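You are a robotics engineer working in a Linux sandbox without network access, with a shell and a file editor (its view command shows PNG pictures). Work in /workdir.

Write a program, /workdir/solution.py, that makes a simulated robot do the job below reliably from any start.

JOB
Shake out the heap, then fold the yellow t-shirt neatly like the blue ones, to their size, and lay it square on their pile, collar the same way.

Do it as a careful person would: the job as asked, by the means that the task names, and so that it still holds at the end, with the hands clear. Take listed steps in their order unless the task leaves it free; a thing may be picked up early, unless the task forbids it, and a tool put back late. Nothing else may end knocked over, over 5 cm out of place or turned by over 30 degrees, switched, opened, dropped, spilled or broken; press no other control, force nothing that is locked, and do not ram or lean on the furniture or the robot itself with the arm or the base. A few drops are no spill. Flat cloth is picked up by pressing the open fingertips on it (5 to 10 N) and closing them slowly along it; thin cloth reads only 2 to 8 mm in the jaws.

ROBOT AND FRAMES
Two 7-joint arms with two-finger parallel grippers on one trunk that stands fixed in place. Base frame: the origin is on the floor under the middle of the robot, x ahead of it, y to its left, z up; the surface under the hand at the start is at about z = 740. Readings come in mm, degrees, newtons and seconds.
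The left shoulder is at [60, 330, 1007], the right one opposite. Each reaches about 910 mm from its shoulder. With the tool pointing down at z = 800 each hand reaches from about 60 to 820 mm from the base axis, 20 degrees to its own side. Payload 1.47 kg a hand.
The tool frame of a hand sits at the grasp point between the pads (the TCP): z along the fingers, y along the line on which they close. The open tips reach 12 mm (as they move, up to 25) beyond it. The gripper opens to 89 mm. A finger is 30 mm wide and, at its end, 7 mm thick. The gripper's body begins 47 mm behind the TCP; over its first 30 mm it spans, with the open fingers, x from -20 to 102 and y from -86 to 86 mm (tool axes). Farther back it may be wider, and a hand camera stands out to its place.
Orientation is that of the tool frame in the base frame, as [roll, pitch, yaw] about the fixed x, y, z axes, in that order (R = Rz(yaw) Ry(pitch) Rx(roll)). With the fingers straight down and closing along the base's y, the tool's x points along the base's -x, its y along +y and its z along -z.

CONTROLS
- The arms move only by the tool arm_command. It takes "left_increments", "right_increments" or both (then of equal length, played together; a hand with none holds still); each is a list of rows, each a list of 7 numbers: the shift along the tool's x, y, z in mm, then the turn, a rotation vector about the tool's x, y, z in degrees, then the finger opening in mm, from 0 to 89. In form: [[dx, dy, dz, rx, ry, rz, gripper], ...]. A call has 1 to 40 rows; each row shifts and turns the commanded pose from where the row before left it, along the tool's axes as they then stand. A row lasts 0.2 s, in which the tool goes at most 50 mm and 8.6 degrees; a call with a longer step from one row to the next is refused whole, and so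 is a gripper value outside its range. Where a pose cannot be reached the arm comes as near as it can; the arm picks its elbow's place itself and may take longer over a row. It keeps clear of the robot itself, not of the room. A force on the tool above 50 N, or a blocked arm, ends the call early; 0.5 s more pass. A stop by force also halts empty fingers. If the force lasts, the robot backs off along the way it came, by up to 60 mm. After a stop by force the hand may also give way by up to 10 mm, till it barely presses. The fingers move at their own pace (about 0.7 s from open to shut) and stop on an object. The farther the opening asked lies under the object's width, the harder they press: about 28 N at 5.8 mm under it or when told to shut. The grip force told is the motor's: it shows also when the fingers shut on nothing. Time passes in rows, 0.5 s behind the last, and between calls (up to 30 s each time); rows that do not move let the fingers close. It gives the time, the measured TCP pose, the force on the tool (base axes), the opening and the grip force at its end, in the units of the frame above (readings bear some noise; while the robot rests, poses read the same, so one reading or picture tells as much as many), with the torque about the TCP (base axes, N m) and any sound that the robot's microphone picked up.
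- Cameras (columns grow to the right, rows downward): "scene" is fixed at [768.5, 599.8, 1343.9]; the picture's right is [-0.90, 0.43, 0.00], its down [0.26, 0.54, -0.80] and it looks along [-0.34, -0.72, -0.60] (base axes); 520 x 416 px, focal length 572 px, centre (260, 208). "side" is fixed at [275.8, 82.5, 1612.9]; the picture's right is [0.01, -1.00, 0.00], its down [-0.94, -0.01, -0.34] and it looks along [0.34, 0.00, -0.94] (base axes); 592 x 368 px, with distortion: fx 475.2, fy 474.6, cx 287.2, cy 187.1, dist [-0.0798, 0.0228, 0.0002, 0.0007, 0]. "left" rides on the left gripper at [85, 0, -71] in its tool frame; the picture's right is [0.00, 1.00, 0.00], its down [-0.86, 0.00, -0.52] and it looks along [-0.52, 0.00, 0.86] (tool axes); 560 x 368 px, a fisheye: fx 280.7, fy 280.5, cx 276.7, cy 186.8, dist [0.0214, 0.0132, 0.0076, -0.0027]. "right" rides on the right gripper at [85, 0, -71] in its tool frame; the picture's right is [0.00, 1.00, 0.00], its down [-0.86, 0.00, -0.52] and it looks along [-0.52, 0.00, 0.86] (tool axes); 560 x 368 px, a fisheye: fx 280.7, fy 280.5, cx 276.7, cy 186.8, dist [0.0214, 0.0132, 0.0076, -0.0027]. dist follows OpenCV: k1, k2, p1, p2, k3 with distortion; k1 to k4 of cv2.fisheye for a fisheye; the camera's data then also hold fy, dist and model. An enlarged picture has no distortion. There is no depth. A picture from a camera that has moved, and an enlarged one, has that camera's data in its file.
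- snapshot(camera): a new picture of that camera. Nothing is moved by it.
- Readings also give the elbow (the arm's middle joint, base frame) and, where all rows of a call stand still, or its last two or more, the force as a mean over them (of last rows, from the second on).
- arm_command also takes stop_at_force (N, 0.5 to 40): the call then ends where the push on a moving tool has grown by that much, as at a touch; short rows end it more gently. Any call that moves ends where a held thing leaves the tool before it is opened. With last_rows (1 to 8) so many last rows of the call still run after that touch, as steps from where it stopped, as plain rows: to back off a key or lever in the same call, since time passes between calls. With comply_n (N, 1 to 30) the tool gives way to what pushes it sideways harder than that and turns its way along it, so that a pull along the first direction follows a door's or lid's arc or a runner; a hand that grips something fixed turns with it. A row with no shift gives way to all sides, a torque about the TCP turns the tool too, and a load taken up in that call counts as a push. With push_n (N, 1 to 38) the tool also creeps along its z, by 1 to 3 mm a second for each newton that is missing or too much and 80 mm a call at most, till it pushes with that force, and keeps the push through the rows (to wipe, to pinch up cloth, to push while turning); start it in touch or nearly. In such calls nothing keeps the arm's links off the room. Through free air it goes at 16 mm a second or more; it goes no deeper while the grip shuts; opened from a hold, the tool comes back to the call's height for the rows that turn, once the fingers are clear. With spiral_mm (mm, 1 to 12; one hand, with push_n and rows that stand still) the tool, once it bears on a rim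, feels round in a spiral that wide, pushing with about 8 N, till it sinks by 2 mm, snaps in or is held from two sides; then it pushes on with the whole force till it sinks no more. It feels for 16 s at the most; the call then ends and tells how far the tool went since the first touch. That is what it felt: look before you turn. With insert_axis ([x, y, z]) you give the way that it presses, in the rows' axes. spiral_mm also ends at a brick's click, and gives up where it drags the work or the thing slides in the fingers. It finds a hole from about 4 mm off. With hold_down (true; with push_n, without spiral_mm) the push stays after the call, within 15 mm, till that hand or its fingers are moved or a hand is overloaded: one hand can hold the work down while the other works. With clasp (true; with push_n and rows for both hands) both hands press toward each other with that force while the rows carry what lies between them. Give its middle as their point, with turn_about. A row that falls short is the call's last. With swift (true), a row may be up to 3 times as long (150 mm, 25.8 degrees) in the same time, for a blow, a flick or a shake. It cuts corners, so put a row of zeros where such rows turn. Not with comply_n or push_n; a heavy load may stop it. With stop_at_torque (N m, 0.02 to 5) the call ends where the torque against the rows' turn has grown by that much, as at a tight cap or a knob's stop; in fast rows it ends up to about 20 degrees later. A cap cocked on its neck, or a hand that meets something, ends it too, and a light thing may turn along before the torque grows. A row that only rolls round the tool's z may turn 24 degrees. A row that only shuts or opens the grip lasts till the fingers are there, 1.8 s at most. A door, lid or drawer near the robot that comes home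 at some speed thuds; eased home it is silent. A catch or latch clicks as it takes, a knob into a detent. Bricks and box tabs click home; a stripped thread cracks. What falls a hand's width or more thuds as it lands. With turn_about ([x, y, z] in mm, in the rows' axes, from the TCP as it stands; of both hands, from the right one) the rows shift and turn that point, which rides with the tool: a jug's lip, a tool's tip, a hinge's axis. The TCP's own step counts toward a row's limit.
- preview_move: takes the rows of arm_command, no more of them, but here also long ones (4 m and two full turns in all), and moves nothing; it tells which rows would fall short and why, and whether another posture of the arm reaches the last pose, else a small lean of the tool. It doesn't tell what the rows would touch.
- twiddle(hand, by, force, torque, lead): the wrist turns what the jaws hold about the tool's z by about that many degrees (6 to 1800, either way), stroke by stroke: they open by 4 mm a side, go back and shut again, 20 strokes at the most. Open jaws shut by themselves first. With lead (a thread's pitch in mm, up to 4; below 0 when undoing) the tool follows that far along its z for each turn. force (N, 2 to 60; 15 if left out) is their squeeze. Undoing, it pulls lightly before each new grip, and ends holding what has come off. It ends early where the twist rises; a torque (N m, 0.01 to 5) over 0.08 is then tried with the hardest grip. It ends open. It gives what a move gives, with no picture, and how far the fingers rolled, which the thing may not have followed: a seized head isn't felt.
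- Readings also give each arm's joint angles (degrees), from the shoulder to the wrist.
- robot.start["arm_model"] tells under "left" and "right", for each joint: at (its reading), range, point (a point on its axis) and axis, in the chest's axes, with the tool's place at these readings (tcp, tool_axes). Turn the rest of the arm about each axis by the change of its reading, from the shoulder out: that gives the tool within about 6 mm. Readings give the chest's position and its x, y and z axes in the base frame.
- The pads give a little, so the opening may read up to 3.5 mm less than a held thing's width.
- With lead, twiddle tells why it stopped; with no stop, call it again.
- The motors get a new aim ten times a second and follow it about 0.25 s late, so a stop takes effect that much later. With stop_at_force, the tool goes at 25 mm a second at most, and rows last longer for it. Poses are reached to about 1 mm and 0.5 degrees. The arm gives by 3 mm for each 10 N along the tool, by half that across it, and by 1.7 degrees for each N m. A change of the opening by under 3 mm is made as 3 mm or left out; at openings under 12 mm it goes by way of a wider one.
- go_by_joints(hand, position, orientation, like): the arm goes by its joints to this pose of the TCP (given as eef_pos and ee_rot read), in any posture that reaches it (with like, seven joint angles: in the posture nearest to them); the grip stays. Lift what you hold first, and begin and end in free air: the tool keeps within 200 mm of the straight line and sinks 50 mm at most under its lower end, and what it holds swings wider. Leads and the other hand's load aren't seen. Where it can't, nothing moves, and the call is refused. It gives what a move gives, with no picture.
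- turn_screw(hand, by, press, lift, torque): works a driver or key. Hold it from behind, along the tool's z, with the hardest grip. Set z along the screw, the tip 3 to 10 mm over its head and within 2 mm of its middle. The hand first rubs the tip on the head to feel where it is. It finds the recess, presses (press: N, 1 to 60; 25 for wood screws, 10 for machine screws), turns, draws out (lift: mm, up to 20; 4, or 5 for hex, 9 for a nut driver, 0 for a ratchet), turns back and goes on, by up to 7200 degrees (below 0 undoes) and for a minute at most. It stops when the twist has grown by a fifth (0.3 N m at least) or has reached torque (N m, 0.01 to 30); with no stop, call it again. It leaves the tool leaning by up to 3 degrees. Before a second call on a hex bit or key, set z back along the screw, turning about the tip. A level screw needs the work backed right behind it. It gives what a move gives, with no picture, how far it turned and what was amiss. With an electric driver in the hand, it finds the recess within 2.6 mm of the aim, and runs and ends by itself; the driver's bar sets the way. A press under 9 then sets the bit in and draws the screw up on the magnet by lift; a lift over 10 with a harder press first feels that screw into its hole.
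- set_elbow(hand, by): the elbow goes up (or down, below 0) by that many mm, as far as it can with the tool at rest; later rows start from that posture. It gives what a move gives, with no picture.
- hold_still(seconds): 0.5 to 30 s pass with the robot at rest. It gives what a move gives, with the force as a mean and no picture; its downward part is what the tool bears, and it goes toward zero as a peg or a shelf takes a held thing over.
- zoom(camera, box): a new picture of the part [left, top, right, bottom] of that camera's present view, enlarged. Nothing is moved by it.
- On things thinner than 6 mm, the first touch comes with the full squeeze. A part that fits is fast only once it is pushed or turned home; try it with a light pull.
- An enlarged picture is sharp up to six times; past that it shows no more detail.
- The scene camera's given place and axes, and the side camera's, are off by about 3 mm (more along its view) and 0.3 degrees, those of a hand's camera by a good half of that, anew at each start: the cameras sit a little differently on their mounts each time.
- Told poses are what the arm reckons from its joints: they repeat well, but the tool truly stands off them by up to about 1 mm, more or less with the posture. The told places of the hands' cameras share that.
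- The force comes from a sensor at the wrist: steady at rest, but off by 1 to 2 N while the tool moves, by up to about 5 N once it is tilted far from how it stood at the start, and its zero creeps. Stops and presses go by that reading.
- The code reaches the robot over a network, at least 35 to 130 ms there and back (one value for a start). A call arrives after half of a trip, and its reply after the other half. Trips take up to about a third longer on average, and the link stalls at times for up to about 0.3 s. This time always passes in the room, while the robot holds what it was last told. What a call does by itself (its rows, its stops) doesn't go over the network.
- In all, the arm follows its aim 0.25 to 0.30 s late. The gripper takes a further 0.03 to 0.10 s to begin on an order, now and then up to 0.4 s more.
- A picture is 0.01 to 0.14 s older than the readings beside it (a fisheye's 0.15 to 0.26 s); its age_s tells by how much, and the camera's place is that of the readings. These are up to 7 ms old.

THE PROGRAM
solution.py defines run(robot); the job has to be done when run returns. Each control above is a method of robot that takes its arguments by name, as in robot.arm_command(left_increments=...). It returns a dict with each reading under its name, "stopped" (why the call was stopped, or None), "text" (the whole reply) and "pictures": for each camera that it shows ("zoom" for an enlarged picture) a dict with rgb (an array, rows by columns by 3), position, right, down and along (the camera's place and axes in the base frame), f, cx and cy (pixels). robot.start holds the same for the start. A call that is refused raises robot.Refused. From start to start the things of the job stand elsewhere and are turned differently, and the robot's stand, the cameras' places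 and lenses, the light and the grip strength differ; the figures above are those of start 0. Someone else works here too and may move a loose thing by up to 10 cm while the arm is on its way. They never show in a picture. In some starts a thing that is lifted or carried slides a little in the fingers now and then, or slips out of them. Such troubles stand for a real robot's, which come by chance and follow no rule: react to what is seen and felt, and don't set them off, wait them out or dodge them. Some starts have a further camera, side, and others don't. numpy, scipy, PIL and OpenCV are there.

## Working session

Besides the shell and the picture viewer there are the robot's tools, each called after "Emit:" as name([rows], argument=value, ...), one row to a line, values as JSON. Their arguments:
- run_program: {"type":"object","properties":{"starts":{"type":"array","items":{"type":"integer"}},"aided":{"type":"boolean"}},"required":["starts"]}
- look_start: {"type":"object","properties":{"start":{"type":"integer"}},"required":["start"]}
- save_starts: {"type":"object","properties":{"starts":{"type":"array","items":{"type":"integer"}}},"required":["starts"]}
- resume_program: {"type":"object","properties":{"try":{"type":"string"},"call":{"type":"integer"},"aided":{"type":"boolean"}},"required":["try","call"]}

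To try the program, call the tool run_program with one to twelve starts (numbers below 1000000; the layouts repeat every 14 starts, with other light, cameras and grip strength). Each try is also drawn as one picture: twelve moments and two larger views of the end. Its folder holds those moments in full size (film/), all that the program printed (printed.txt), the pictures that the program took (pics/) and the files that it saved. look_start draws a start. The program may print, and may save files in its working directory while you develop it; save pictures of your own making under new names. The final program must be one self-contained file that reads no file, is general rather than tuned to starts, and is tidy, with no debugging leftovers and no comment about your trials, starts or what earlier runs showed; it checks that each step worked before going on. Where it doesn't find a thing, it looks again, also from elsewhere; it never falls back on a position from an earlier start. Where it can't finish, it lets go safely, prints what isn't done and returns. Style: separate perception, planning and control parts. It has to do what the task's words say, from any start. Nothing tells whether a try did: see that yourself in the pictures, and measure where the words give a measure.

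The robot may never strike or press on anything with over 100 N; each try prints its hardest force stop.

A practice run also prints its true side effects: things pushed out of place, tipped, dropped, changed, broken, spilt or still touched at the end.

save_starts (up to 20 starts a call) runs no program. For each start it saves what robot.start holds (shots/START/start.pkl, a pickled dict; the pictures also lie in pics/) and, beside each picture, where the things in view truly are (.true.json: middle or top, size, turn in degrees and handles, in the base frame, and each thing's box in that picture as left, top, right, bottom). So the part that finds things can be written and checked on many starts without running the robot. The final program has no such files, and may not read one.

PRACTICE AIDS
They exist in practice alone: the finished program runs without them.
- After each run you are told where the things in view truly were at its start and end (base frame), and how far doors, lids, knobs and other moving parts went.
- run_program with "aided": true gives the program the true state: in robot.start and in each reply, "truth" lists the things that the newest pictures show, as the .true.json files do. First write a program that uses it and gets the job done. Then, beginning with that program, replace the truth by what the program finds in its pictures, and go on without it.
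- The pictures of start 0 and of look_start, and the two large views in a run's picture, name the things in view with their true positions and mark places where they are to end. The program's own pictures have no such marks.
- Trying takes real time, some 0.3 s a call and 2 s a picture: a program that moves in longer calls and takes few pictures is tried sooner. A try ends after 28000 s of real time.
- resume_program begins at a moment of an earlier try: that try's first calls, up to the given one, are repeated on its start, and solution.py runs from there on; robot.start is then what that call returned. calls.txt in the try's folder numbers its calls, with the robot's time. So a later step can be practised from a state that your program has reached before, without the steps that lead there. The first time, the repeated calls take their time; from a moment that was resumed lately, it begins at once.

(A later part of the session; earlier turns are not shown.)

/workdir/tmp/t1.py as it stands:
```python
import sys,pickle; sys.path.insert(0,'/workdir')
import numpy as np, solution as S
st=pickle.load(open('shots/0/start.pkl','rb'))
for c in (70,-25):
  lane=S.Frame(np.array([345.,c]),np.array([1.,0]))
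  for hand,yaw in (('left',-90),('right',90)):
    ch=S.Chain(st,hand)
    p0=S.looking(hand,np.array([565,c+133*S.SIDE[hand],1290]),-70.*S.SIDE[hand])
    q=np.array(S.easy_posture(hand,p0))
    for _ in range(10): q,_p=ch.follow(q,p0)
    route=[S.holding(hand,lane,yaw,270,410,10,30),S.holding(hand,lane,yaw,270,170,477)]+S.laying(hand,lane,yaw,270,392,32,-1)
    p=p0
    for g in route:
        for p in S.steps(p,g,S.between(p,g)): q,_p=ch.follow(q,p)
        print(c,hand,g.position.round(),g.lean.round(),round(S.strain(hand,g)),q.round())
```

View /workdir/tmp/m1.jpg

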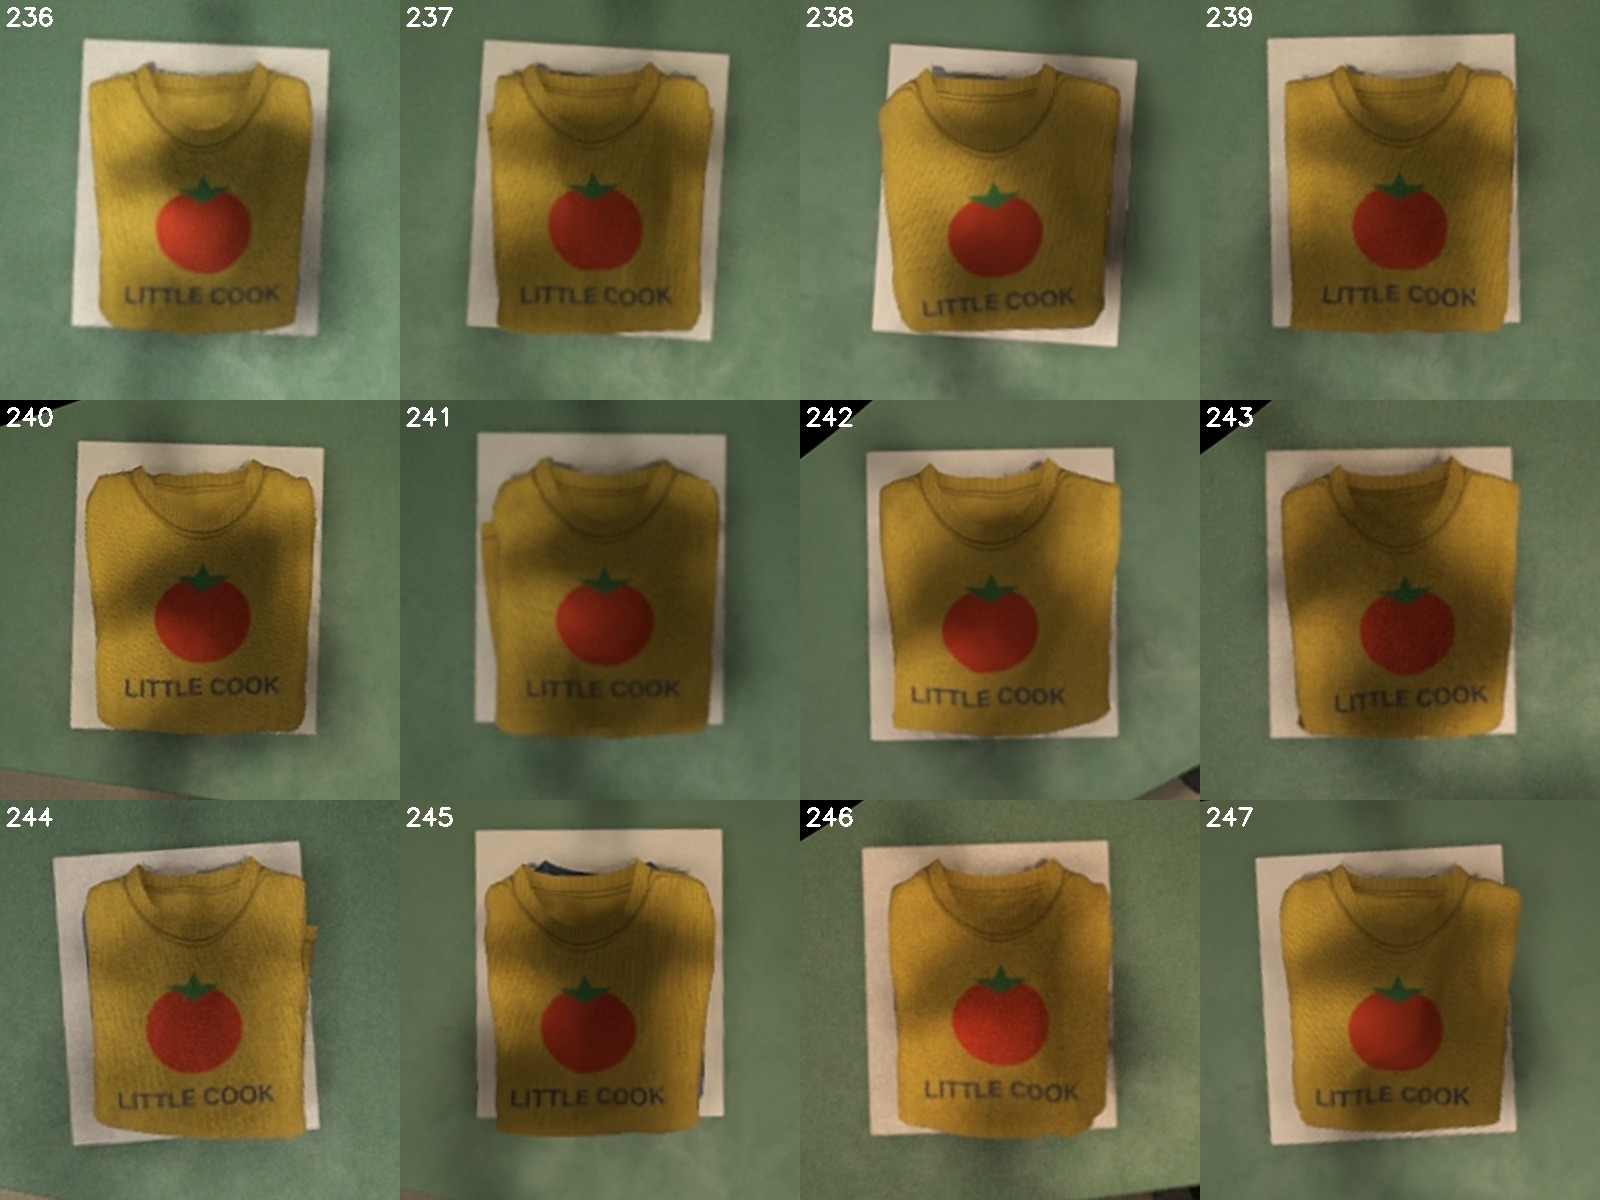

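View /workdir/runs/028_start236/film.png

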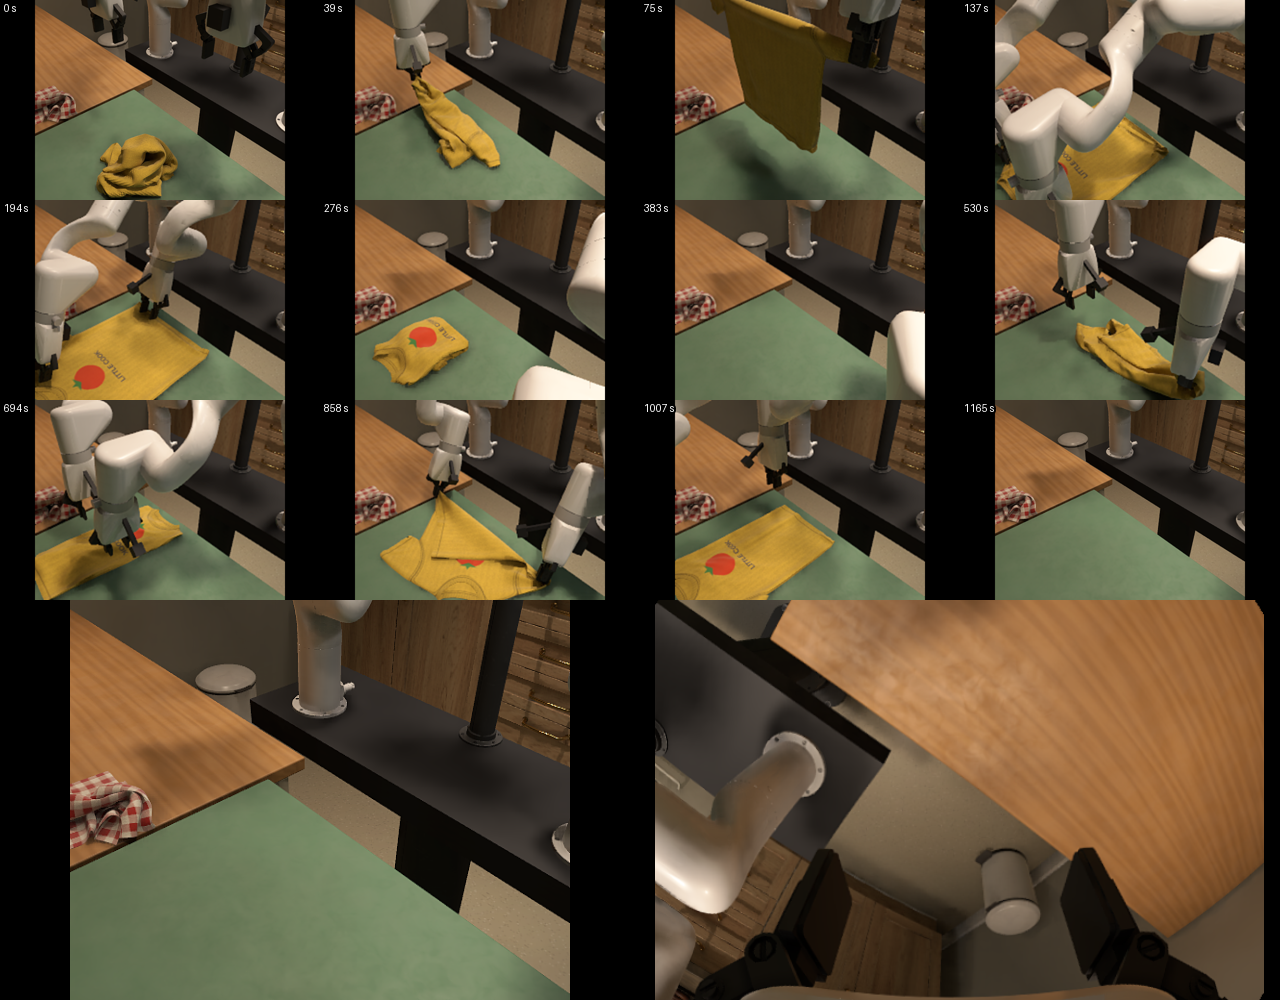

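```bash
cd /workdir; cat dev/taper.py | head -30; python dev/taper.py 028 $(seq 236 247); cat dev/allpics.py; grep -n "left the tool\|stopped" runs/028_start236/calls.txt | head -20; head -5 runs/028_start236/calls.txt; ls runs/028_start236/pics | wc -l
```

```text
import sys,glob,re,cv2,numpy as np
run,starts=sys.argv[1],sys.argv[2:]
sys.argv=sys.argv[:1]; __name__='x'
class D:
    log=boxes=staticmethod(lambda *a,**k:None)
exec(open('/workdir/dev/t1.py').read())
def prof(c,m,b):
    u,v=b.frame.local(c.xy[m]).T
    return [int(round(np.ptp(u[abs(v-k)<5]))) for k in (-85,-50,0,40,75)], int(np.ptp(u)), int(np.ptp(v))
A=[]
for s in starts:
    L=sorted(glob.glob(f'/workdir/runs/{run}_start{s}/pics/*_left.png'))
    px,py,pa=PILES[int(s)%14]
    c=Chart([view(L[-1])],64,step=1.0,corner=(px-200,py-200),size=(400,400)); m=c.shirt(); b=box_of(c,m,toward(pa)); y=prof(c,m,b)
    c=Chart([view(L[3])],38,step=1.0,corner=(px-200,py-200),size=(400,400)); m=c.blue(); b=box_of(c,m,toward(pa)); bl=prof(c,m,b)
    print(s,'yellow',y,'blue',bl); A.append([*y[0],*y[1:],*bl[0],*bl[1:]])
print(np.mean(A,0).round(),np.std(A,0).round(1))
236 yellow ([163, 166, 174, 181, 186], 186, 225) blue ([171, 175, 178, 178, 179], 179, 220)
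237 yellow ([167, 171, 176, 181, 188], 189, 225) blue ([170, 174, 178, 178, 179], 179, 218)
238 yellow ([174, 178, 190, 195, 200], 200, 223) blue ([171, 175, 179, 179, 180], 180, 220)
239 yellow ([180, 182, 187, 190, 193], 193, 225) blue ([173, 176, 180, 180, 181], 181, 221)
240 yellow ([174, 176, 184, 190, 192], 193, 230) blue ([173, 176, 179, 179, 180], 180, 222)
241 yellow ([177, 180, 191, 197, 189], 198, 233) blue ([173, 177, 180, 180, 181], 181, 222)
242 yellow ([179, 180, 188, 199, 201], 201, 230) blue ([174, 177, 180, 181, 181], 182, 223)
243 yellow ([173, 179, 189, 195, 198], 198, 235) blue ([171, 175, 178, 179, 179], 180, 220)
244 yellow ([174, 175, 181, 188, 185], 193, 235) blue ([174, 177, 181, 181, 181], 182, 223)
245 yellow ([170, 172, 183, 191, 190], 192, 231) blue ([172, 175, 178, 179, 180], 180, 220)
246 yellow ([173, 175, 179, 185, 185], 187, 233) blue ([173, 177, 180, 179, 179], 180, 220)
247 yellow ([172, 177, 184, 195, 201], 201, 222) blue ([173, 176, 180, 179, 180], 181, 221)
[173. 176. 184. 191. 192. 194. 229. 172. 176. 179. 179. 180. 180. 221.] [4.6 4.3 5.3 5.7 5.9 5.1 4.5 1.2 1.  1.  0.9 0.8 1.  1.4]
# python dev/allpics.py run start [from to] : charts of all looks of a try
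import sys,glob,re,cv2,numpy as np
run,s=sys.argv[1:3]; lo,hi=(int(sys.argv[3]),int(sys.argv[4])) if len(sys.argv)>3 else (0,9999)
sys.argv=sys.argv[:1]; __name__='x'
exec(open('/workdir/dev/t1.py').read())
F=sorted(f for f in glob.glob(f'/workdir/runs/{run}_start{s}/pics/*.png') if re.search('_(left|right).png',f))
N=[int(f.split('/')[-1][:3]) for f in F]
tiles=[];i=0
while i<len(F):
    grp=[F[i]]
    if i+1<len(F) and N[i+1]==N[i]+1 and 'left' in F[i] and 'right' in F[i+1]: grp.append(F[i+1])
    n=N[i]; i+=len(grp)
    if not lo<=n<=hi or n==0: continue
    c=Chart([view(f) for f in grp],5,size=(800,1100),corner=(200,-400),step=3.5)
    im=np.clip(c.rgb,0,255).astype(np.uint8)[::-1,::-1,::-1].copy()
    cv2.putText(im,f'{n} '+''.join(f.split('_')[-1][0] for f in grp),(3,15),0,0.5,(255,255,255),1); tiles.append(im)
tiles=tiles[:35]
while len(tiles)%5: tiles.append(tiles[0]*0)
cv2.imwrite('/workdir/tmp/m1.jpg',np.vstack([np.hstack(tiles[i:i+5]) for i in range(0,len(tiles),5)]),[1,88])
print(len(tiles))
1 2.8 s go_by_joints
2 4.9 s go_by_joints
3 6.0 s arm_command
4 6.1 s snapshot
5 6.2 s snapshot
190
```

```bash
cd /workdir; sed -n 1,560p solution.py
```

```text
"""Shake out the yellow t-shirt, fold it like the blue ones and lay it on their pile.

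The shirt is shaken out and spread, front up, on a free lane of the table. Its sides and then its lower
half are tucked under. The folded shirt is slid behind the pile's collar end and drawn onto the pile by
its fold; where that place is out of reach, the pile's board is pulled nearer and pushed back afterwards.

Lengths are in mm, angles in degrees, forces in N, places in the robot's base frame.
"""
from collections import namedtuple

import cv2
import numpy as np
from scipy import ndimage
from scipy.spatial import cKDTree
from scipy.spatial.transform import Rotation

HANDS = ("left", "right")
SIDE = {"left": 1, "right": -1}
OTHER = {"left": "right", "right": "left"}
SHOULDER = {"left": np.array([60.0, 330.0, 1007.0]), "right": np.array([60.0, -330.0, 1007.0])}
TABLE_Z = 740.0
BOARD_HEIGHT = 8.0
OPEN = 89.0
RELEASE = 24.0  # the opening that lets cloth go
TIP = 25.0  # the shut fingers end this far beyond the TCP
FINGER_WIDTH = 30.0
EMPTY = 0.8  # shut fingers that read less hold no cloth


class Setback(Exception):
    """A step did not come out as planned."""


def unit(v):
    v = np.asarray(v, float)
    return v / max(np.linalg.norm(v), 1e-9)


def heading(v):
    return float(np.degrees(np.arctan2(v[1], v[0])))


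def toward(angle):
    return np.array([np.cos(np.radians(angle)), np.sin(np.radians(angle))])


def wrap(angle, period=360.0):
    return (angle + period / 2) % period - period / 2


def across(v):
    return np.array([-v[1], v[0]])


def above(xy, height):
    return np.array([xy[0], xy[1], TABLE_Z + height])


class Frame(namedtuple("Frame", "origin up")):
    """Axes on the table: v runs along `up`, which points to a garment's collar, and u to the left of it."""

    def world(self, uv):
        uv = np.asarray(uv, float)
        return self.origin + uv[..., :1] * across(self.up) + uv[..., 1:] * self.up

    def local(self, xy):
        return (np.asarray(xy, float) - self.origin) @ np.array([across(self.up), self.up]).T

    def direction(self, uv):
        return self.world(unit(uv)) - self.origin

    def shifted(self, uv):
        return Frame(self.world(uv), self.up)

    def turn_to(self, other):
        return wrap(heading(other.up) - heading(self.up))


class Box(namedtuple("Box", "frame width length")):
    """A rectangle on the table, with its frame at the middle."""

    def corners(self):
        return self.frame.world(np.array([[1, 1], [1, -1], [-1, -1], [-1, 1]]) * [self.width / 2, self.length / 2])

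    def end(self, sign):
        """The middle of the collar's end (sign 1) or of the other."""
        return self.frame.world((0, sign * self.length / 2))


# ---------------------------------------------------------------------------------------------
# Perception
# ---------------------------------------------------------------------------------------------

class View:
    """A picture of a hand's camera (fisheye or enlarged) with the camera's geometry."""

    def __init__(self, picture, gripper=()):
        self.rgb = np.asarray(picture["rgb"])
        self.position = np.asarray(picture["position"], float)
        self.axes = np.array([picture["right"], picture["down"], picture["along"]], float)
        self.focal = np.array([picture["f"], picture.get("fy", picture["f"])], float)
        self.centre = np.array([picture["cx"], picture["cy"]], float)
        self.fisheye = np.asarray(picture["dist"], float) if picture.get("model") == "fisheye" else None
        self.clear = np.ones(self.rgb.shape[:2], np.uint8)
        for corners in gripper:
            outline = np.clip(self.project(corners), -5000, 5000).astype(np.int32)
            cv2.fillConvexPoly(self.clear, cv2.convexHull(outline), 0)

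    def project(self, points):
        local = (np.asarray(points, float) - self.position) @ self.axes.T
        if self.fisheye is None:
            scale = 1 / np.maximum(local[..., 2], 1e-3)
        else:
            radius = np.maximum(np.hypot(local[..., 0], local[..., 1]), 1e-9)
            angle = np.arctan2(radius, local[..., 2])
            square = np.minimum(angle, 1.4) ** 2
            scale = angle * (1 + square * np.polyval(self.fisheye[::-1], square)) / radius
        return local[..., :2] * scale[..., None] * self.focal + self.centre


class Chart:
    """What some views show of a level plane, as a map whose rows go along x and columns along y."""

    def __init__(self, views, height=3.0, corner=(200.0, -480.0), size=(860, 1300), step=2.0):
        self.views, self.corner, self.step = views, np.asarray(corner, float), step
        x, y = np.meshgrid(*(c + np.arange(0, s, step) for c, s in zip(corner, size)), indexing="ij")
        self.xy = np.stack([x, y], -1)
        points = np.stack([x, y, np.full_like(x, TABLE_Z + height)], -1)
        self.rgb = np.zeros(x.shape + (3,), np.float32)
        nearest, self.source = np.full(x.shape, np.inf), np.zeros(x.shape, np.uint8)
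        for index, view in enumerate(views):
            pixels = view.project(points).astype(np.float32)
            distance = np.linalg.norm(self.xy - view.position[:2], axis=-1)
            better = (cv2.remap(view.clear, pixels, None, cv2.INTER_NEAREST) > 0) & (distance < nearest)
            self.rgb[better] = cv2.remap(view.rgb, pixels, None, cv2.INTER_LINEAR)[better]
            nearest[better], self.source[better] = distance[better], index
        self.seen = np.isfinite(nearest)
        level = np.log(cv2.GaussianBlur(self.rgb, (0, 0), 0.7) + 4)
        self.light = level[..., 1]
        warm, yellow = level[..., 0] - level[..., 1], level[..., 1] - level[..., 2]
        self.green = self.seen & (warm < 0.03) & (yellow > 0.1) & (self.light > 3.2)
        mat = [np.median(c[self.green]) for c in (warm, yellow)] if self.green.sum() > 500 else (-0.15, 0.28)
        self.warm, self.yellow = warm - mat[0], yellow - mat[1]  # colours as they differ from the mat's

    def blob(self, mask, least=1500.0):
        """The largest patch of a mask with its holes filled, or None if under `least` square mm."""
        mask = cv2.morphologyEx((mask & self.seen).astype(np.uint8), cv2.MORPH_OPEN, np.ones((3, 3), np.uint8))
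        count, labels, stats, _ = cv2.connectedComponentsWithStats(mask)
        if count < 2 or stats[1:, cv2.CC_STAT_AREA].max() * self.step ** 2 < least:
            return None
        return ndimage.binary_fill_holes(labels == 1 + np.argmax(stats[1:, cv2.CC_STAT_AREA]))

    def shirt(self):
        yellow = (self.yellow > 0.42) & (self.warm > 0.15) & (self.yellow > self.warm - 0.05)
        return self.blob(cv2.morphologyEx(yellow.astype(np.uint8), cv2.MORPH_CLOSE, np.ones((3, 3), np.uint8)) > 0)

    def blue(self, least=8000.0):
        return self.blob((self.yellow < -0.3) & (self.warm < 0.13), least)

    def board(self, middle, near_edge):
        """The white board that lies round this place, with the part of it that is covered."""
        near = (np.linalg.norm(self.xy - middle, axis=-1) < 240) & (self.xy[..., 0] > near_edge + 8)
        patch = self.blob(ndimage.binary_opening(near & ~self.green, np.ones((5, 5))))
        if patch is None:
            return None
        white = patch & (self.warm > 0.13) & (self.yellow < np.minimum(self.warm - 0.2, 0.05))
        white = ndimage.binary_opening(white, np.ones((3, 3)))
        return hull_of(white) if white.sum() * self.step ** 2 > 3000 else None

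    def print_up(self, mask):
        """Whether the red print on the shirt's front shows."""
        return (hull_of(mask) & (self.warm > 0.95)).sum() * self.step ** 2 > 600

    def table_corner(self):
        """x of the mat's near edge and y of its right edge."""
        mat = self.blob(self.green)
        near = self.xy[np.argmax(mat, axis=0), 0, 0][mat.sum(axis=0) > 40]
        right = self.xy[0, np.argmax(mat, axis=1), 1][mat.sum(axis=1) > 40]
        return np.percentile(near, 20), np.percentile(right, 20)

    def heart(self, mask):
        """The point that lies deepest inside a patch."""
        return self.xy[np.unravel_index(np.argmax(ndimage.distance_transform_edt(mask)), mask.shape)]

    def outline(self, mask):
        contours, _ = cv2.findContours(mask.astype(np.uint8), cv2.RETR_EXTERNAL, cv2.CHAIN_APPROX_NONE)
        return self.corner + self.step * max(contours, key=len)[:, 0, ::-1]

    def sample(self, values, xy):
        index = np.moveaxis((np.asarray(xy, float) - self.corner) / self.step, -1, 0)
        return ndimage.map_coordinates(values.astype(np.float32), index, order=1, mode="nearest")


def hull_of(mask):
    points = cv2.convexHull(np.argwhere(mask)[:, ::-1].astype(np.int32))
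    return cv2.fillConvexPoly(np.zeros(mask.shape, np.uint8), points, 1) > 0


Tip = namedtuple("Tip", "point inward bluntness")


def way_in(chart, mask, point, radius):
    """For a point on the cloth's outline: the direction that leads from it into the cloth."""
    cloth = chart.xy[mask]
    return unit(cloth[np.linalg.norm(cloth - point, axis=1) < radius].mean(axis=0) - point)


def tips(chart, mask, radius=45.0):
    """The corners that stick out of the cloth's outline."""
    outline = chart.outline(mask)
    in_view = chart.sample(ndimage.binary_erosion(chart.seen, iterations=6), outline) > 0.5
    reach = int(radius / chart.step)
    disc = cv2.getStructuringElement(cv2.MORPH_ELLIPSE, (2 * reach + 1,) * 2).astype(np.float32)
    blunt = chart.sample(cv2.filter2D(mask.astype(np.float32), -1, disc / disc.sum()), outline)
    blunt = ndimage.gaussian_filter1d(blunt, 1.5, mode="wrap")
    sharpest = (blunt == ndimage.minimum_filter1d(blunt, reach + 1, mode="wrap")) & (blunt < 0.46)
    return [Tip(outline[i], way_in(chart, mask, outline[i], radius), blunt[i])
            for i in np.flatnonzero(sharpest & in_view)]


# One half of a t-shirt that lies flat: u runs across it from the middle, v up from the hem.
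PATTERN = {"hem": (160, 0), "armpit": (158, 242), "underarm": (196, 236), "cuff": (238, 316),
           "shoulder": (157, 370), "neck": (50, 418), "nape": (20, 406)}
HALF_WIDTH, LENGTH = PATTERN["hem"][0], PATTERN["neck"][1]


def shoulder_line(u):
    """v of the shirt's upper edge."""
    return float(np.interp(u, *zip(PATTERN["neck"], PATTERN["shoulder"])))


def pattern_of(folded=(), at=0.0):
    """The shirt's outline, with these sides (1, -1) folded under at that distance from the middle."""
    narrow = [(at, 0), (at, shoulder_line(at)), PATTERN["neck"], PATTERN["nape"]]
    left, right = (np.array(narrow if side in folded else list(PATTERN.values()), float) for side in (1, -1))
    return np.vstack([left, right[::-1] * [-1, 1]])


def resample(loop, spacing, smooth=0.0):
    """Evenly spaced points of a closed line, with their outward normals."""
    closed = np.vstack([loop, loop[:1]])
    length = np.r_[0, np.cumsum(np.linalg.norm(np.diff(closed, axis=0), axis=1))]
    stations = np.linspace(0, length[-1], max(8, int(length[-1] / spacing)), endpoint=False)
    points = np.column_stack([np.interp(stations, length, closed[:, k]) for k in (0, 1)])
    soft = ndimage.gaussian_filter1d(points, smooth, axis=0, mode="wrap") if smooth else points
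    tangents = np.roll(soft, -1, axis=0) - np.roll(soft, 1, axis=0)
    turning = np.sign(cv2.contourArea(points.astype(np.float32), oriented=True))
    normals = turning * tangents[:, ::-1] * [1, -1]
    return points, normals / np.maximum(np.linalg.norm(normals, axis=1, keepdims=True), 1e-9)


class Match:
    """The pose in which a pattern's outline agrees best with the cloth's, and where it agrees."""

    def __init__(self, chart, mask, pattern, guess=None, about=None):
        self.chart, self.mask, self.pattern = chart, mask, pattern
        self.uv, self.uv_normals = resample(pattern, 10.0, 0.6)
        self.edge, self.normals = resample(chart.outline(mask), 5.0, 1.5)
        self.tree = cKDTree(np.hstack([self.edge, 22 * self.normals]))
        self.cloth = chart.xy[::4, ::4][mask[::4, ::4]]
        self.area = mask.sum() * chart.step ** 2
        self.frame = max(map(self.refined, [guess] if guess else self.voted(about)), key=self.rating)
        self.misses, self.partners = self.pairs(self.frame)
        self.merit = self.rating(self.frame)

    def voted(self, about, keep=14, cell=12.0):
        """Likely poses: at each turn, edge points that face the same way vote for a shift."""
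        edge, normals = self.edge[::2], self.normals[::2]
        low, cells = edge.mean(axis=0) - 30 * cell, 60
        peaks = []
        for angle in range(0, 360, 5) if about is None else heading(about) + np.arange(-25, 26, 5):
            turned = Frame(np.zeros(2), toward(angle))
            i, j = np.nonzero(turned.world(self.uv_normals) @ normals.T > 0.95)
            middles = edge[j] - turned.world(self.uv[i] - [0, LENGTH / 2])
            index = np.clip(((middles - low) / cell).astype(int), 0, cells - 1)
            once = np.unique((i * cells + index[:, 0]) * cells + index[:, 1]) % cells ** 2
            votes = cv2.blur(np.bincount(once, minlength=cells ** 2).reshape(cells, cells).astype(np.float32), (2, 2))
            best = np.unravel_index(np.argmax(votes), votes.shape)
            peaks.append((votes[best], Frame(low + cell * np.array(best) - turned.up * LENGTH / 2, turned.up)))
        heights = np.array([votes for votes, _ in peaks])
        order = np.argsort(-heights * (heights == ndimage.maximum_filter1d(heights, 3, mode="wrap")), kind="stable")
        return [peaks[k][1] for k in order[:keep]]

    def pairs(self, frame):
        """For each point of the pattern: how far it misses the cloth's edge, and the edge point nearest to it."""
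        return self.tree.query(np.hstack([frame.world(self.uv), 22 * (frame.world(self.uv_normals) - frame.origin)]))

    def refined(self, frame):
        for tolerance in (30, 25, 20, 16, 13, 11, 10, 10):
            misses, nearest = self.pairs(frame)
            weights = 1 / (1 + (misses / tolerance) ** 4)
            points, normals = frame.world(self.uv), self.normals[nearest]
            pivot = np.average(points, axis=0, weights=weights)
            arms = (points - pivot) / 200
            rows = np.column_stack([normals, arms[:, 0] * normals[:, 1] - arms[:, 1] * normals[:, 0]])
            errors = np.sum((self.edge[nearest] - points) * normals, axis=1)
            step = np.linalg.solve((rows.T * weights) @ rows + 0.3 * np.eye(3), (rows.T * weights) @ errors)
            offset = frame.origin - pivot
            frame = Frame(frame.origin + step[:2] + step[2] / 200 * across(offset),
                          toward(heading(frame.up) + np.degrees(step[2] / 200)))
        return frame

    def overhang(self, frame, margin=8.0):
        """The share of the cloth that lies outside the pattern."""
        polygon = self.pattern.astype(np.float32)
        return np.mean([cv2.pointPolygonTest(polygon, tuple(p), True) < -margin for p in frame.local(self.cloth)[::3]])

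    def rating(self, frame):
        return np.mean(1 / (1 + (self.pairs(frame)[0] / 11) ** 4)) - 1.5 * self.overhang(frame)

    def agreement(self, uv, radius, tolerance=15.0):
        """The share of the pattern's outline round a place along which the cloth's edge runs."""
        return float(np.mean(self.misses[np.linalg.norm(self.uv - uv, axis=1) < radius] < tolerance))

    def edge_at(self, uv):
        """The point of the cloth's edge that answers to this point of the pattern's."""
        return self.edge[self.partners[np.argmin(np.linalg.norm(self.uv - uv, axis=1))]]

    def nearest(self, point):
        return self.edge[np.argmin(np.linalg.norm(self.edge - point, axis=1))]

    def hem_corner(self, side):
        """The point of the cloth's edge, near the pattern's corner, that lies farthest out."""
        off = np.linalg.norm(self.edge - self.frame.world((side * HALF_WIDTH, 0)), axis=1)
        near = self.edge[off < max(70.0, off.min() + 20)]
        return near[np.argmax(near @ self.frame.direction((side, -1)))]

    def half_width(self, side, v):
        """How far out the cloth's edge runs on this side, that far up from the hem."""
        edge = self.frame.local(self.edge) * [side, 1]
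        near = edge[(edge[:, 0] > 40) & (abs(edge[:, 1] - v) < 18)]
        return float(np.median(near[:, 0])) if len(near) else 0.0

    def stray(self, side, at):
        """How far the cloth's edge strays, at the most, from a fold along this side, which may taper toward the hem."""
        u, v = self.frame.local(self.edge).T
        off = np.maximum(side * u - at, at - side * u - np.interp(v, (0, LENGTH), (28, 6)))
        return float(np.max(off, where=(side * u > 0) & (v > 30) & (v < shoulder_line(at) - 22), initial=0))

    def centred(self):
        """The frame, turned and shifted so that it runs midway between the cloth's two sides."""
        heights = np.arange(40, 350, 30)
        middles = [(self.half_width(1, v) - self.half_width(-1, v)) / 2 for v in heights]
        slope, offset = np.polyfit(heights, middles, 1)
        return Frame(self.frame.world((offset, 0)), self.frame.direction((slope, 1)))

    def creased(self):
        """The area of the creases on the shirt's body, away from its seams and its print."""
        u, v = np.moveaxis(abs(self.frame.local(self.chart.xy)), -1, 0)
        body = (v > 28) & (v < 335) & np.where(v < 205, u < 135, (u > 70) & (u < 95))
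        return (creases(self.chart, self.mask) & body).sum() * self.chart.step ** 2


def box_of(chart, mask, up):
    """The rectangle that a patch's edges follow, with its axis near `up`."""
    outline, normals = resample(chart.outline(mask), 3.0, 4.0)
    angles = np.degrees(np.arctan2(normals[:, 1], normals[:, 0]))
    axis = np.degrees(np.angle(np.exp(4j * np.radians(angles)).sum())) / 4
    for _ in range(3):
        off = wrap(angles - axis, 90)
        axis += np.average(off, weights=np.exp(-(off / 10) ** 2))
    frame = Frame(np.zeros(2), toward(heading(up) + wrap(axis - heading(up), 90)))
    low, high = np.percentile(frame.local(outline), (1.5, 98.5), axis=0)
    return Box(frame.shifted((low + high) / 2), *(high - low))


def collar_of(chart, mask, within=True):
    """The deepest point of the notch that the collar leaves in a folded shirt's outline."""
    depth = ndimage.distance_transform_edt(hull_of(mask)) * (~mask & within)
    return chart.xy[depth >= depth.max() - 1].mean(axis=0)


def folded_box(chart, mask):
    """The rectangle round a folded shirt, with its axis toward the collar."""
    return box_of(chart, mask, collar_of(chart, mask) - chart.xy[mask].mean(axis=0))


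Pile = namedtuple("Pile", "top board")


def pile_in(view, height, near_edge):
    """The boxes of the pile's top shirt and of its board, or None if they don't show."""
    chart, base = Chart([view], height - 16), Chart([view], BOARD_HEIGHT)
    blue = chart.blue()
    board = None if blue is None else base.board(chart.xy[blue].mean(axis=0), near_edge)
    if board is None:
        return None
    top = folded_box(chart, blue)
    return Pile(top, box_of(base, board, top.frame.up))


def creases(chart, mask):
    """Where the plain yellow parts of a patch show the shading of a crease."""
    plain = mask & (abs(chart.warm - 0.45) < 0.2) & (chart.yellow > 0.55)
    plain &= ndimage.maximum_filter(chart.source, 3) == ndimage.minimum_filter(chart.source, 3)
    shading = cv2.GaussianBlur(chart.light, (0, 0), 1.0) - cv2.GaussianBlur(chart.light, (0, 0), 2.5)
    return ndimage.binary_erosion(plain, iterations=5) & (abs(shading) > 0.025)


def protrusion(chart, mask, box):
    """How far anything sticks out of a folded shirt's sides and of its fold."""
    u, v = box.frame.local(chart.outline(mask)).T
    edges = [(side * u, abs(v) < box.length / 2 - 30) for side in (1, -1)] + [(-v, abs(u) < box.width / 2 - 20)]
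    return max(out.max() - np.median(out[along & (out > 0)]) for out, along in edges)


def flaws(chart, mask, box, model, slack=0.0):
    """What keeps the shirt in this box from being folded as neatly as the model."""
    collar = box.frame.local(collar_of(chart, mask, box.frame.local(chart.xy)[..., 1] > box.length / 2 - 24))
    checks = {
        "its size is off": max(abs(box.width - model.width - 5), abs(box.length - model.length - 5)) > 17 + 0.6 * slack,
        "a part sticks out": protrusion(chart, mask, box) > 9 + 0.5 * slack,
        "it is not square": mask.sum() * chart.step ** 2 < (0.88 - slack / 400) * box.width * box.length,
        "its collar does not show in the middle": abs(collar[0]) > 15 + 0.7 * slack or not chart.print_up(mask)}
    return [flaw for flaw, found in checks.items() if found]


def misfit(box, model):
    """How far a folded shirt's edges lie, at the most, from those of the model under it."""
    corners = model.frame.local(box.corners())
    return float(abs(abs(np.array([corners.min(axis=0), corners.max(axis=0)])) - np.array(model[1:]) / 2 - 3).max())


def near_end(chart, box):
    """v, in the box's frame, of the blue shirt's fold, of which only a part needs to show; None if too little does."""
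    blue = chart.blue(600.0)
    if blue is None:
        return None
    u, v = box.frame.local(chart.xy[blue]).T
    strips = [v[abs(u - middle) < 5] for middle in range(-65, 66, 10)]
    ends = [strip.min() for strip in strips if len(strip) > 20]
    return float(np.percentile(ends, 35)) if len(ends) > 2 else None


def uncovered(chart, box):
    """How far blue cloth shows beyond the edges of a box."""
    blue = ndimage.binary_opening(chart.seen & (chart.yellow < -0.3) & (chart.warm < 0.13), np.ones((3, 3)))
    beyond = np.max(abs(box.frame.local(chart.xy[blue])) - [box.width / 2, box.length / 2], axis=1)
    return float(np.max(beyond, where=beyond < 150, initial=0))


# ---------------------------------------------------------------------------------------------
# Planning: the arms' geometry
# ---------------------------------------------------------------------------------------------

# yaw: where the tool's x (the camera's side) points; lean: the fingers' tilt from straight down, as a level vector
Pose = namedtuple("Pose", "position yaw lean grip")
UPPER_ARM, FOREARM, WRIST_OFFSET, HAND_LENGTH = 297.0, 352.0, 76.0, 246.0
NEAREST, REACH = 170.0, 628.0  # from the shoulder to the wrist, with the elbow neither shut nor straight
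HAND_BALLS = np.array([[0, 0, 0, 28], [0, 32, -60, 40], [0, -32, -60, 40], [85, 0, -71, 32], [45, 0, -105, 38],
                       [0, 0, -120, 52], [0, 0, -185, 52], [0, 0, -250, 58]], float)


def fingers(lean):
    angle = np.radians(np.hypot(*lean))
    return np.append(np.sin(angle) * unit(lean), -np.cos(angle))


def finger_length(opening):
    """How far the fingertips reach beyond the TCP."""
    return np.interp(opening, (0, 40, 50, 64, OPEN), (TIP, 23.6, 22, 19.5, 12))


def orientation(yaw, lean):
    c, s = toward(yaw)
    return cv2.Rodrigues(np.radians([lean[1], -lean[0], 0.0]))[0] @ np.array([[c, s, 0], [s, -c, 0], [0, 0, -1]])


def bearing(hand, position):
    return heading(np.asarray(position[:2]) - SHOULDER[hand][:2])


def easy_yaw(hand, position, yaw):
    """Among yaw and its repeats, the one nearest to the middle of the wrist's range."""
    middle = bearing(hand, position)
    return middle + wrap(yaw - middle)


def wrist(hand, pose):
    """The wrist's place, from the shoulder."""
    along = fingers(pose.lean)
    flange = pose.position - HAND_LENGTH * along - SHOULDER[hand]
    return flange - WRIST_OFFSET * unit(flange - (flange @ along) * along)


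def strain(hand, pose):
    """Zero for a comfortable pose; grows as the arm has to stretch or to fold up, or the wrist to twist."""
    span, twist = np.linalg.norm(wrist(hand, pose)), abs(pose.yaw - bearing(hand, pose.position))
    return 8 * max(0, span - REACH) + 2 * max(0, NEAREST - span) + max(0, twist - 115) + 6 * max(0, twist - 145)


def hand_balls(pose):
    """Balls (x, y, z, radius) that cover a hand."""
    return np.column_stack([pose.position + HAND_BALLS[:, :3] @ orientation(pose.yaw, pose.lean).T, HAND_BALLS[:, 3]])


def balls(hand, pose, forearm=None):
    """Balls that cover the hand and the forearm; if that isn't given, the elbow points up."""
    if forearm is None:
        joint = wrist(hand, pose)
        line, length = unit(joint), min(np.linalg.norm(joint), UPPER_ARM + FOREARM)
        along = (UPPER_ARM ** 2 - FOREARM ** 2 + length ** 2) / (2 * length)
        elbow = along * line + np.sqrt(max(UPPER_ARM ** 2 - along ** 2, 0)) * unit([0, 0, 1] - line[2] * line)
        forearm = SHOULDER[hand] + [joint, elbow]
    return np.vstack([hand_balls(pose), np.column_stack([np.linspace(*forearm, 5), np.linspace(62, 70, 5)])])


def clearance(one, other):
    """The least gap between two arms' balls, over the moments (last axis but two) of a move."""
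    one, other = one[..., :, None, :], other[..., None, :, :]
    return (np.linalg.norm(one[..., :3] - other[..., :3], axis=-1) - one[..., 3] - other[..., 3]).min(axis=(-1, -2, -3))


def between(a, b, step=48.0, turn=8.3):
    """How many steps it takes from one pose to another."""
    swing = 1.12 * np.hypot(b.yaw - a.yaw, np.linalg.norm(b.lean - a.lean))
    return int(np.ceil(max(1, np.linalg.norm(b.position - a.position) / step, swing / turn)))


def steps(a, b, count):
    return [Pose(*(p + share * (q - p) for p, q in zip(a, b)))._replace(grip=b.grip)
            for share in np.arange(1, count + 1) / count]


class Chain:
    """An arm's joints. Along a path they turn as little as they can, so the posture can be foreseen."""

    def __init__(self, start, hand):
        model, chest = start["arm_model"][hand], np.array(start["chest axes"], float)
        self.hand, self.at = hand, np.array(model["at"], float)
        self.points = start["chest position"] + np.array(model["point"]) @ chest
        self.axes = np.array([unit(axis) for axis in np.array(model["axis"]) @ chest])
        self.tcp = start["chest position"] + np.array(model["tcp"]) @ chest
        self.tool = (np.array(model["tool_axes"]) @ chest).T
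        self.limits = np.array(model["range"], float).T
        self.limits[0, [3, 5]] = 26, 4  # neither a straight elbow nor a straight wrist

    def forward(self, angles):
        turn, shift, points, axes = np.eye(3), np.zeros(3), [], []
        for point, axis, angle in zip(self.points, self.axes, np.radians(angles - self.at)):
            points.append(turn @ point + shift)
            axes.append(turn @ axis)
            turn = turn @ cv2.Rodrigues(axis * angle)[0]
            shift = points[-1] - turn @ point
        return turn @ self.tcp + shift, turn @ self.tool, np.array(points), np.array(axes)

    def follow(self, angles, pose):
        """The joint angles at a pose near the present one, and the joints' places."""
        for _ in range(3):
            tcp, tool, points, axes = self.forward(angles)
            turn = cv2.Rodrigues(orientation(pose.yaw, pose.lean) @ tool.T)[0].ravel()
            error = np.r_[pose.position - tcp, 200 * turn]
            jacobian = np.vstack([np.cross(axes, tcp - points).T, 200 * axes.T])
            angles = angles + np.degrees(jacobian.T @ np.linalg.solve(jacobian @ jacobian.T + 400 * np.eye(6), error))
        return angles, points

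    def foresee(self, angles, pose, goals):
        """(the least room in degrees that the joints keep, the balls at each goal) along a route."""
        room, shapes = np.inf, []
        for goal in goals:
```

```bash
cd /workdir; python dev/allpics.py 028 236 50 135; cp tmp/m1.jpg tmp/m2.jpg; cat runs/028_start236/printed.txt; ls runs/028_start236 runs/028_start236/film
```

```text
10
setback: the shirt is not neat: its collar does not show in the middle
setback: stopped in row 1 (right hand): the held thing left the tool; the commanded pose is now the measured one
setback: no corner of the shirt shows
setback: the left hand holds no cloth
setback: the right hand holds no cloth
setback: the lower half does not fold
The yellow t-shirt lies folded on the pile.
runs/028_start236:
calls.txt
film
film.png
pics
printed.txt
solution.py

runs/028_start236/film:
00_0s.png
01_39s.png
02_75s.png
03_137s.png
04_194s.png
05_276s.png
06_383s.png
07_530s.png
08_694s.png
09_858s.png
10_1007s.png
11_1165s.png
```

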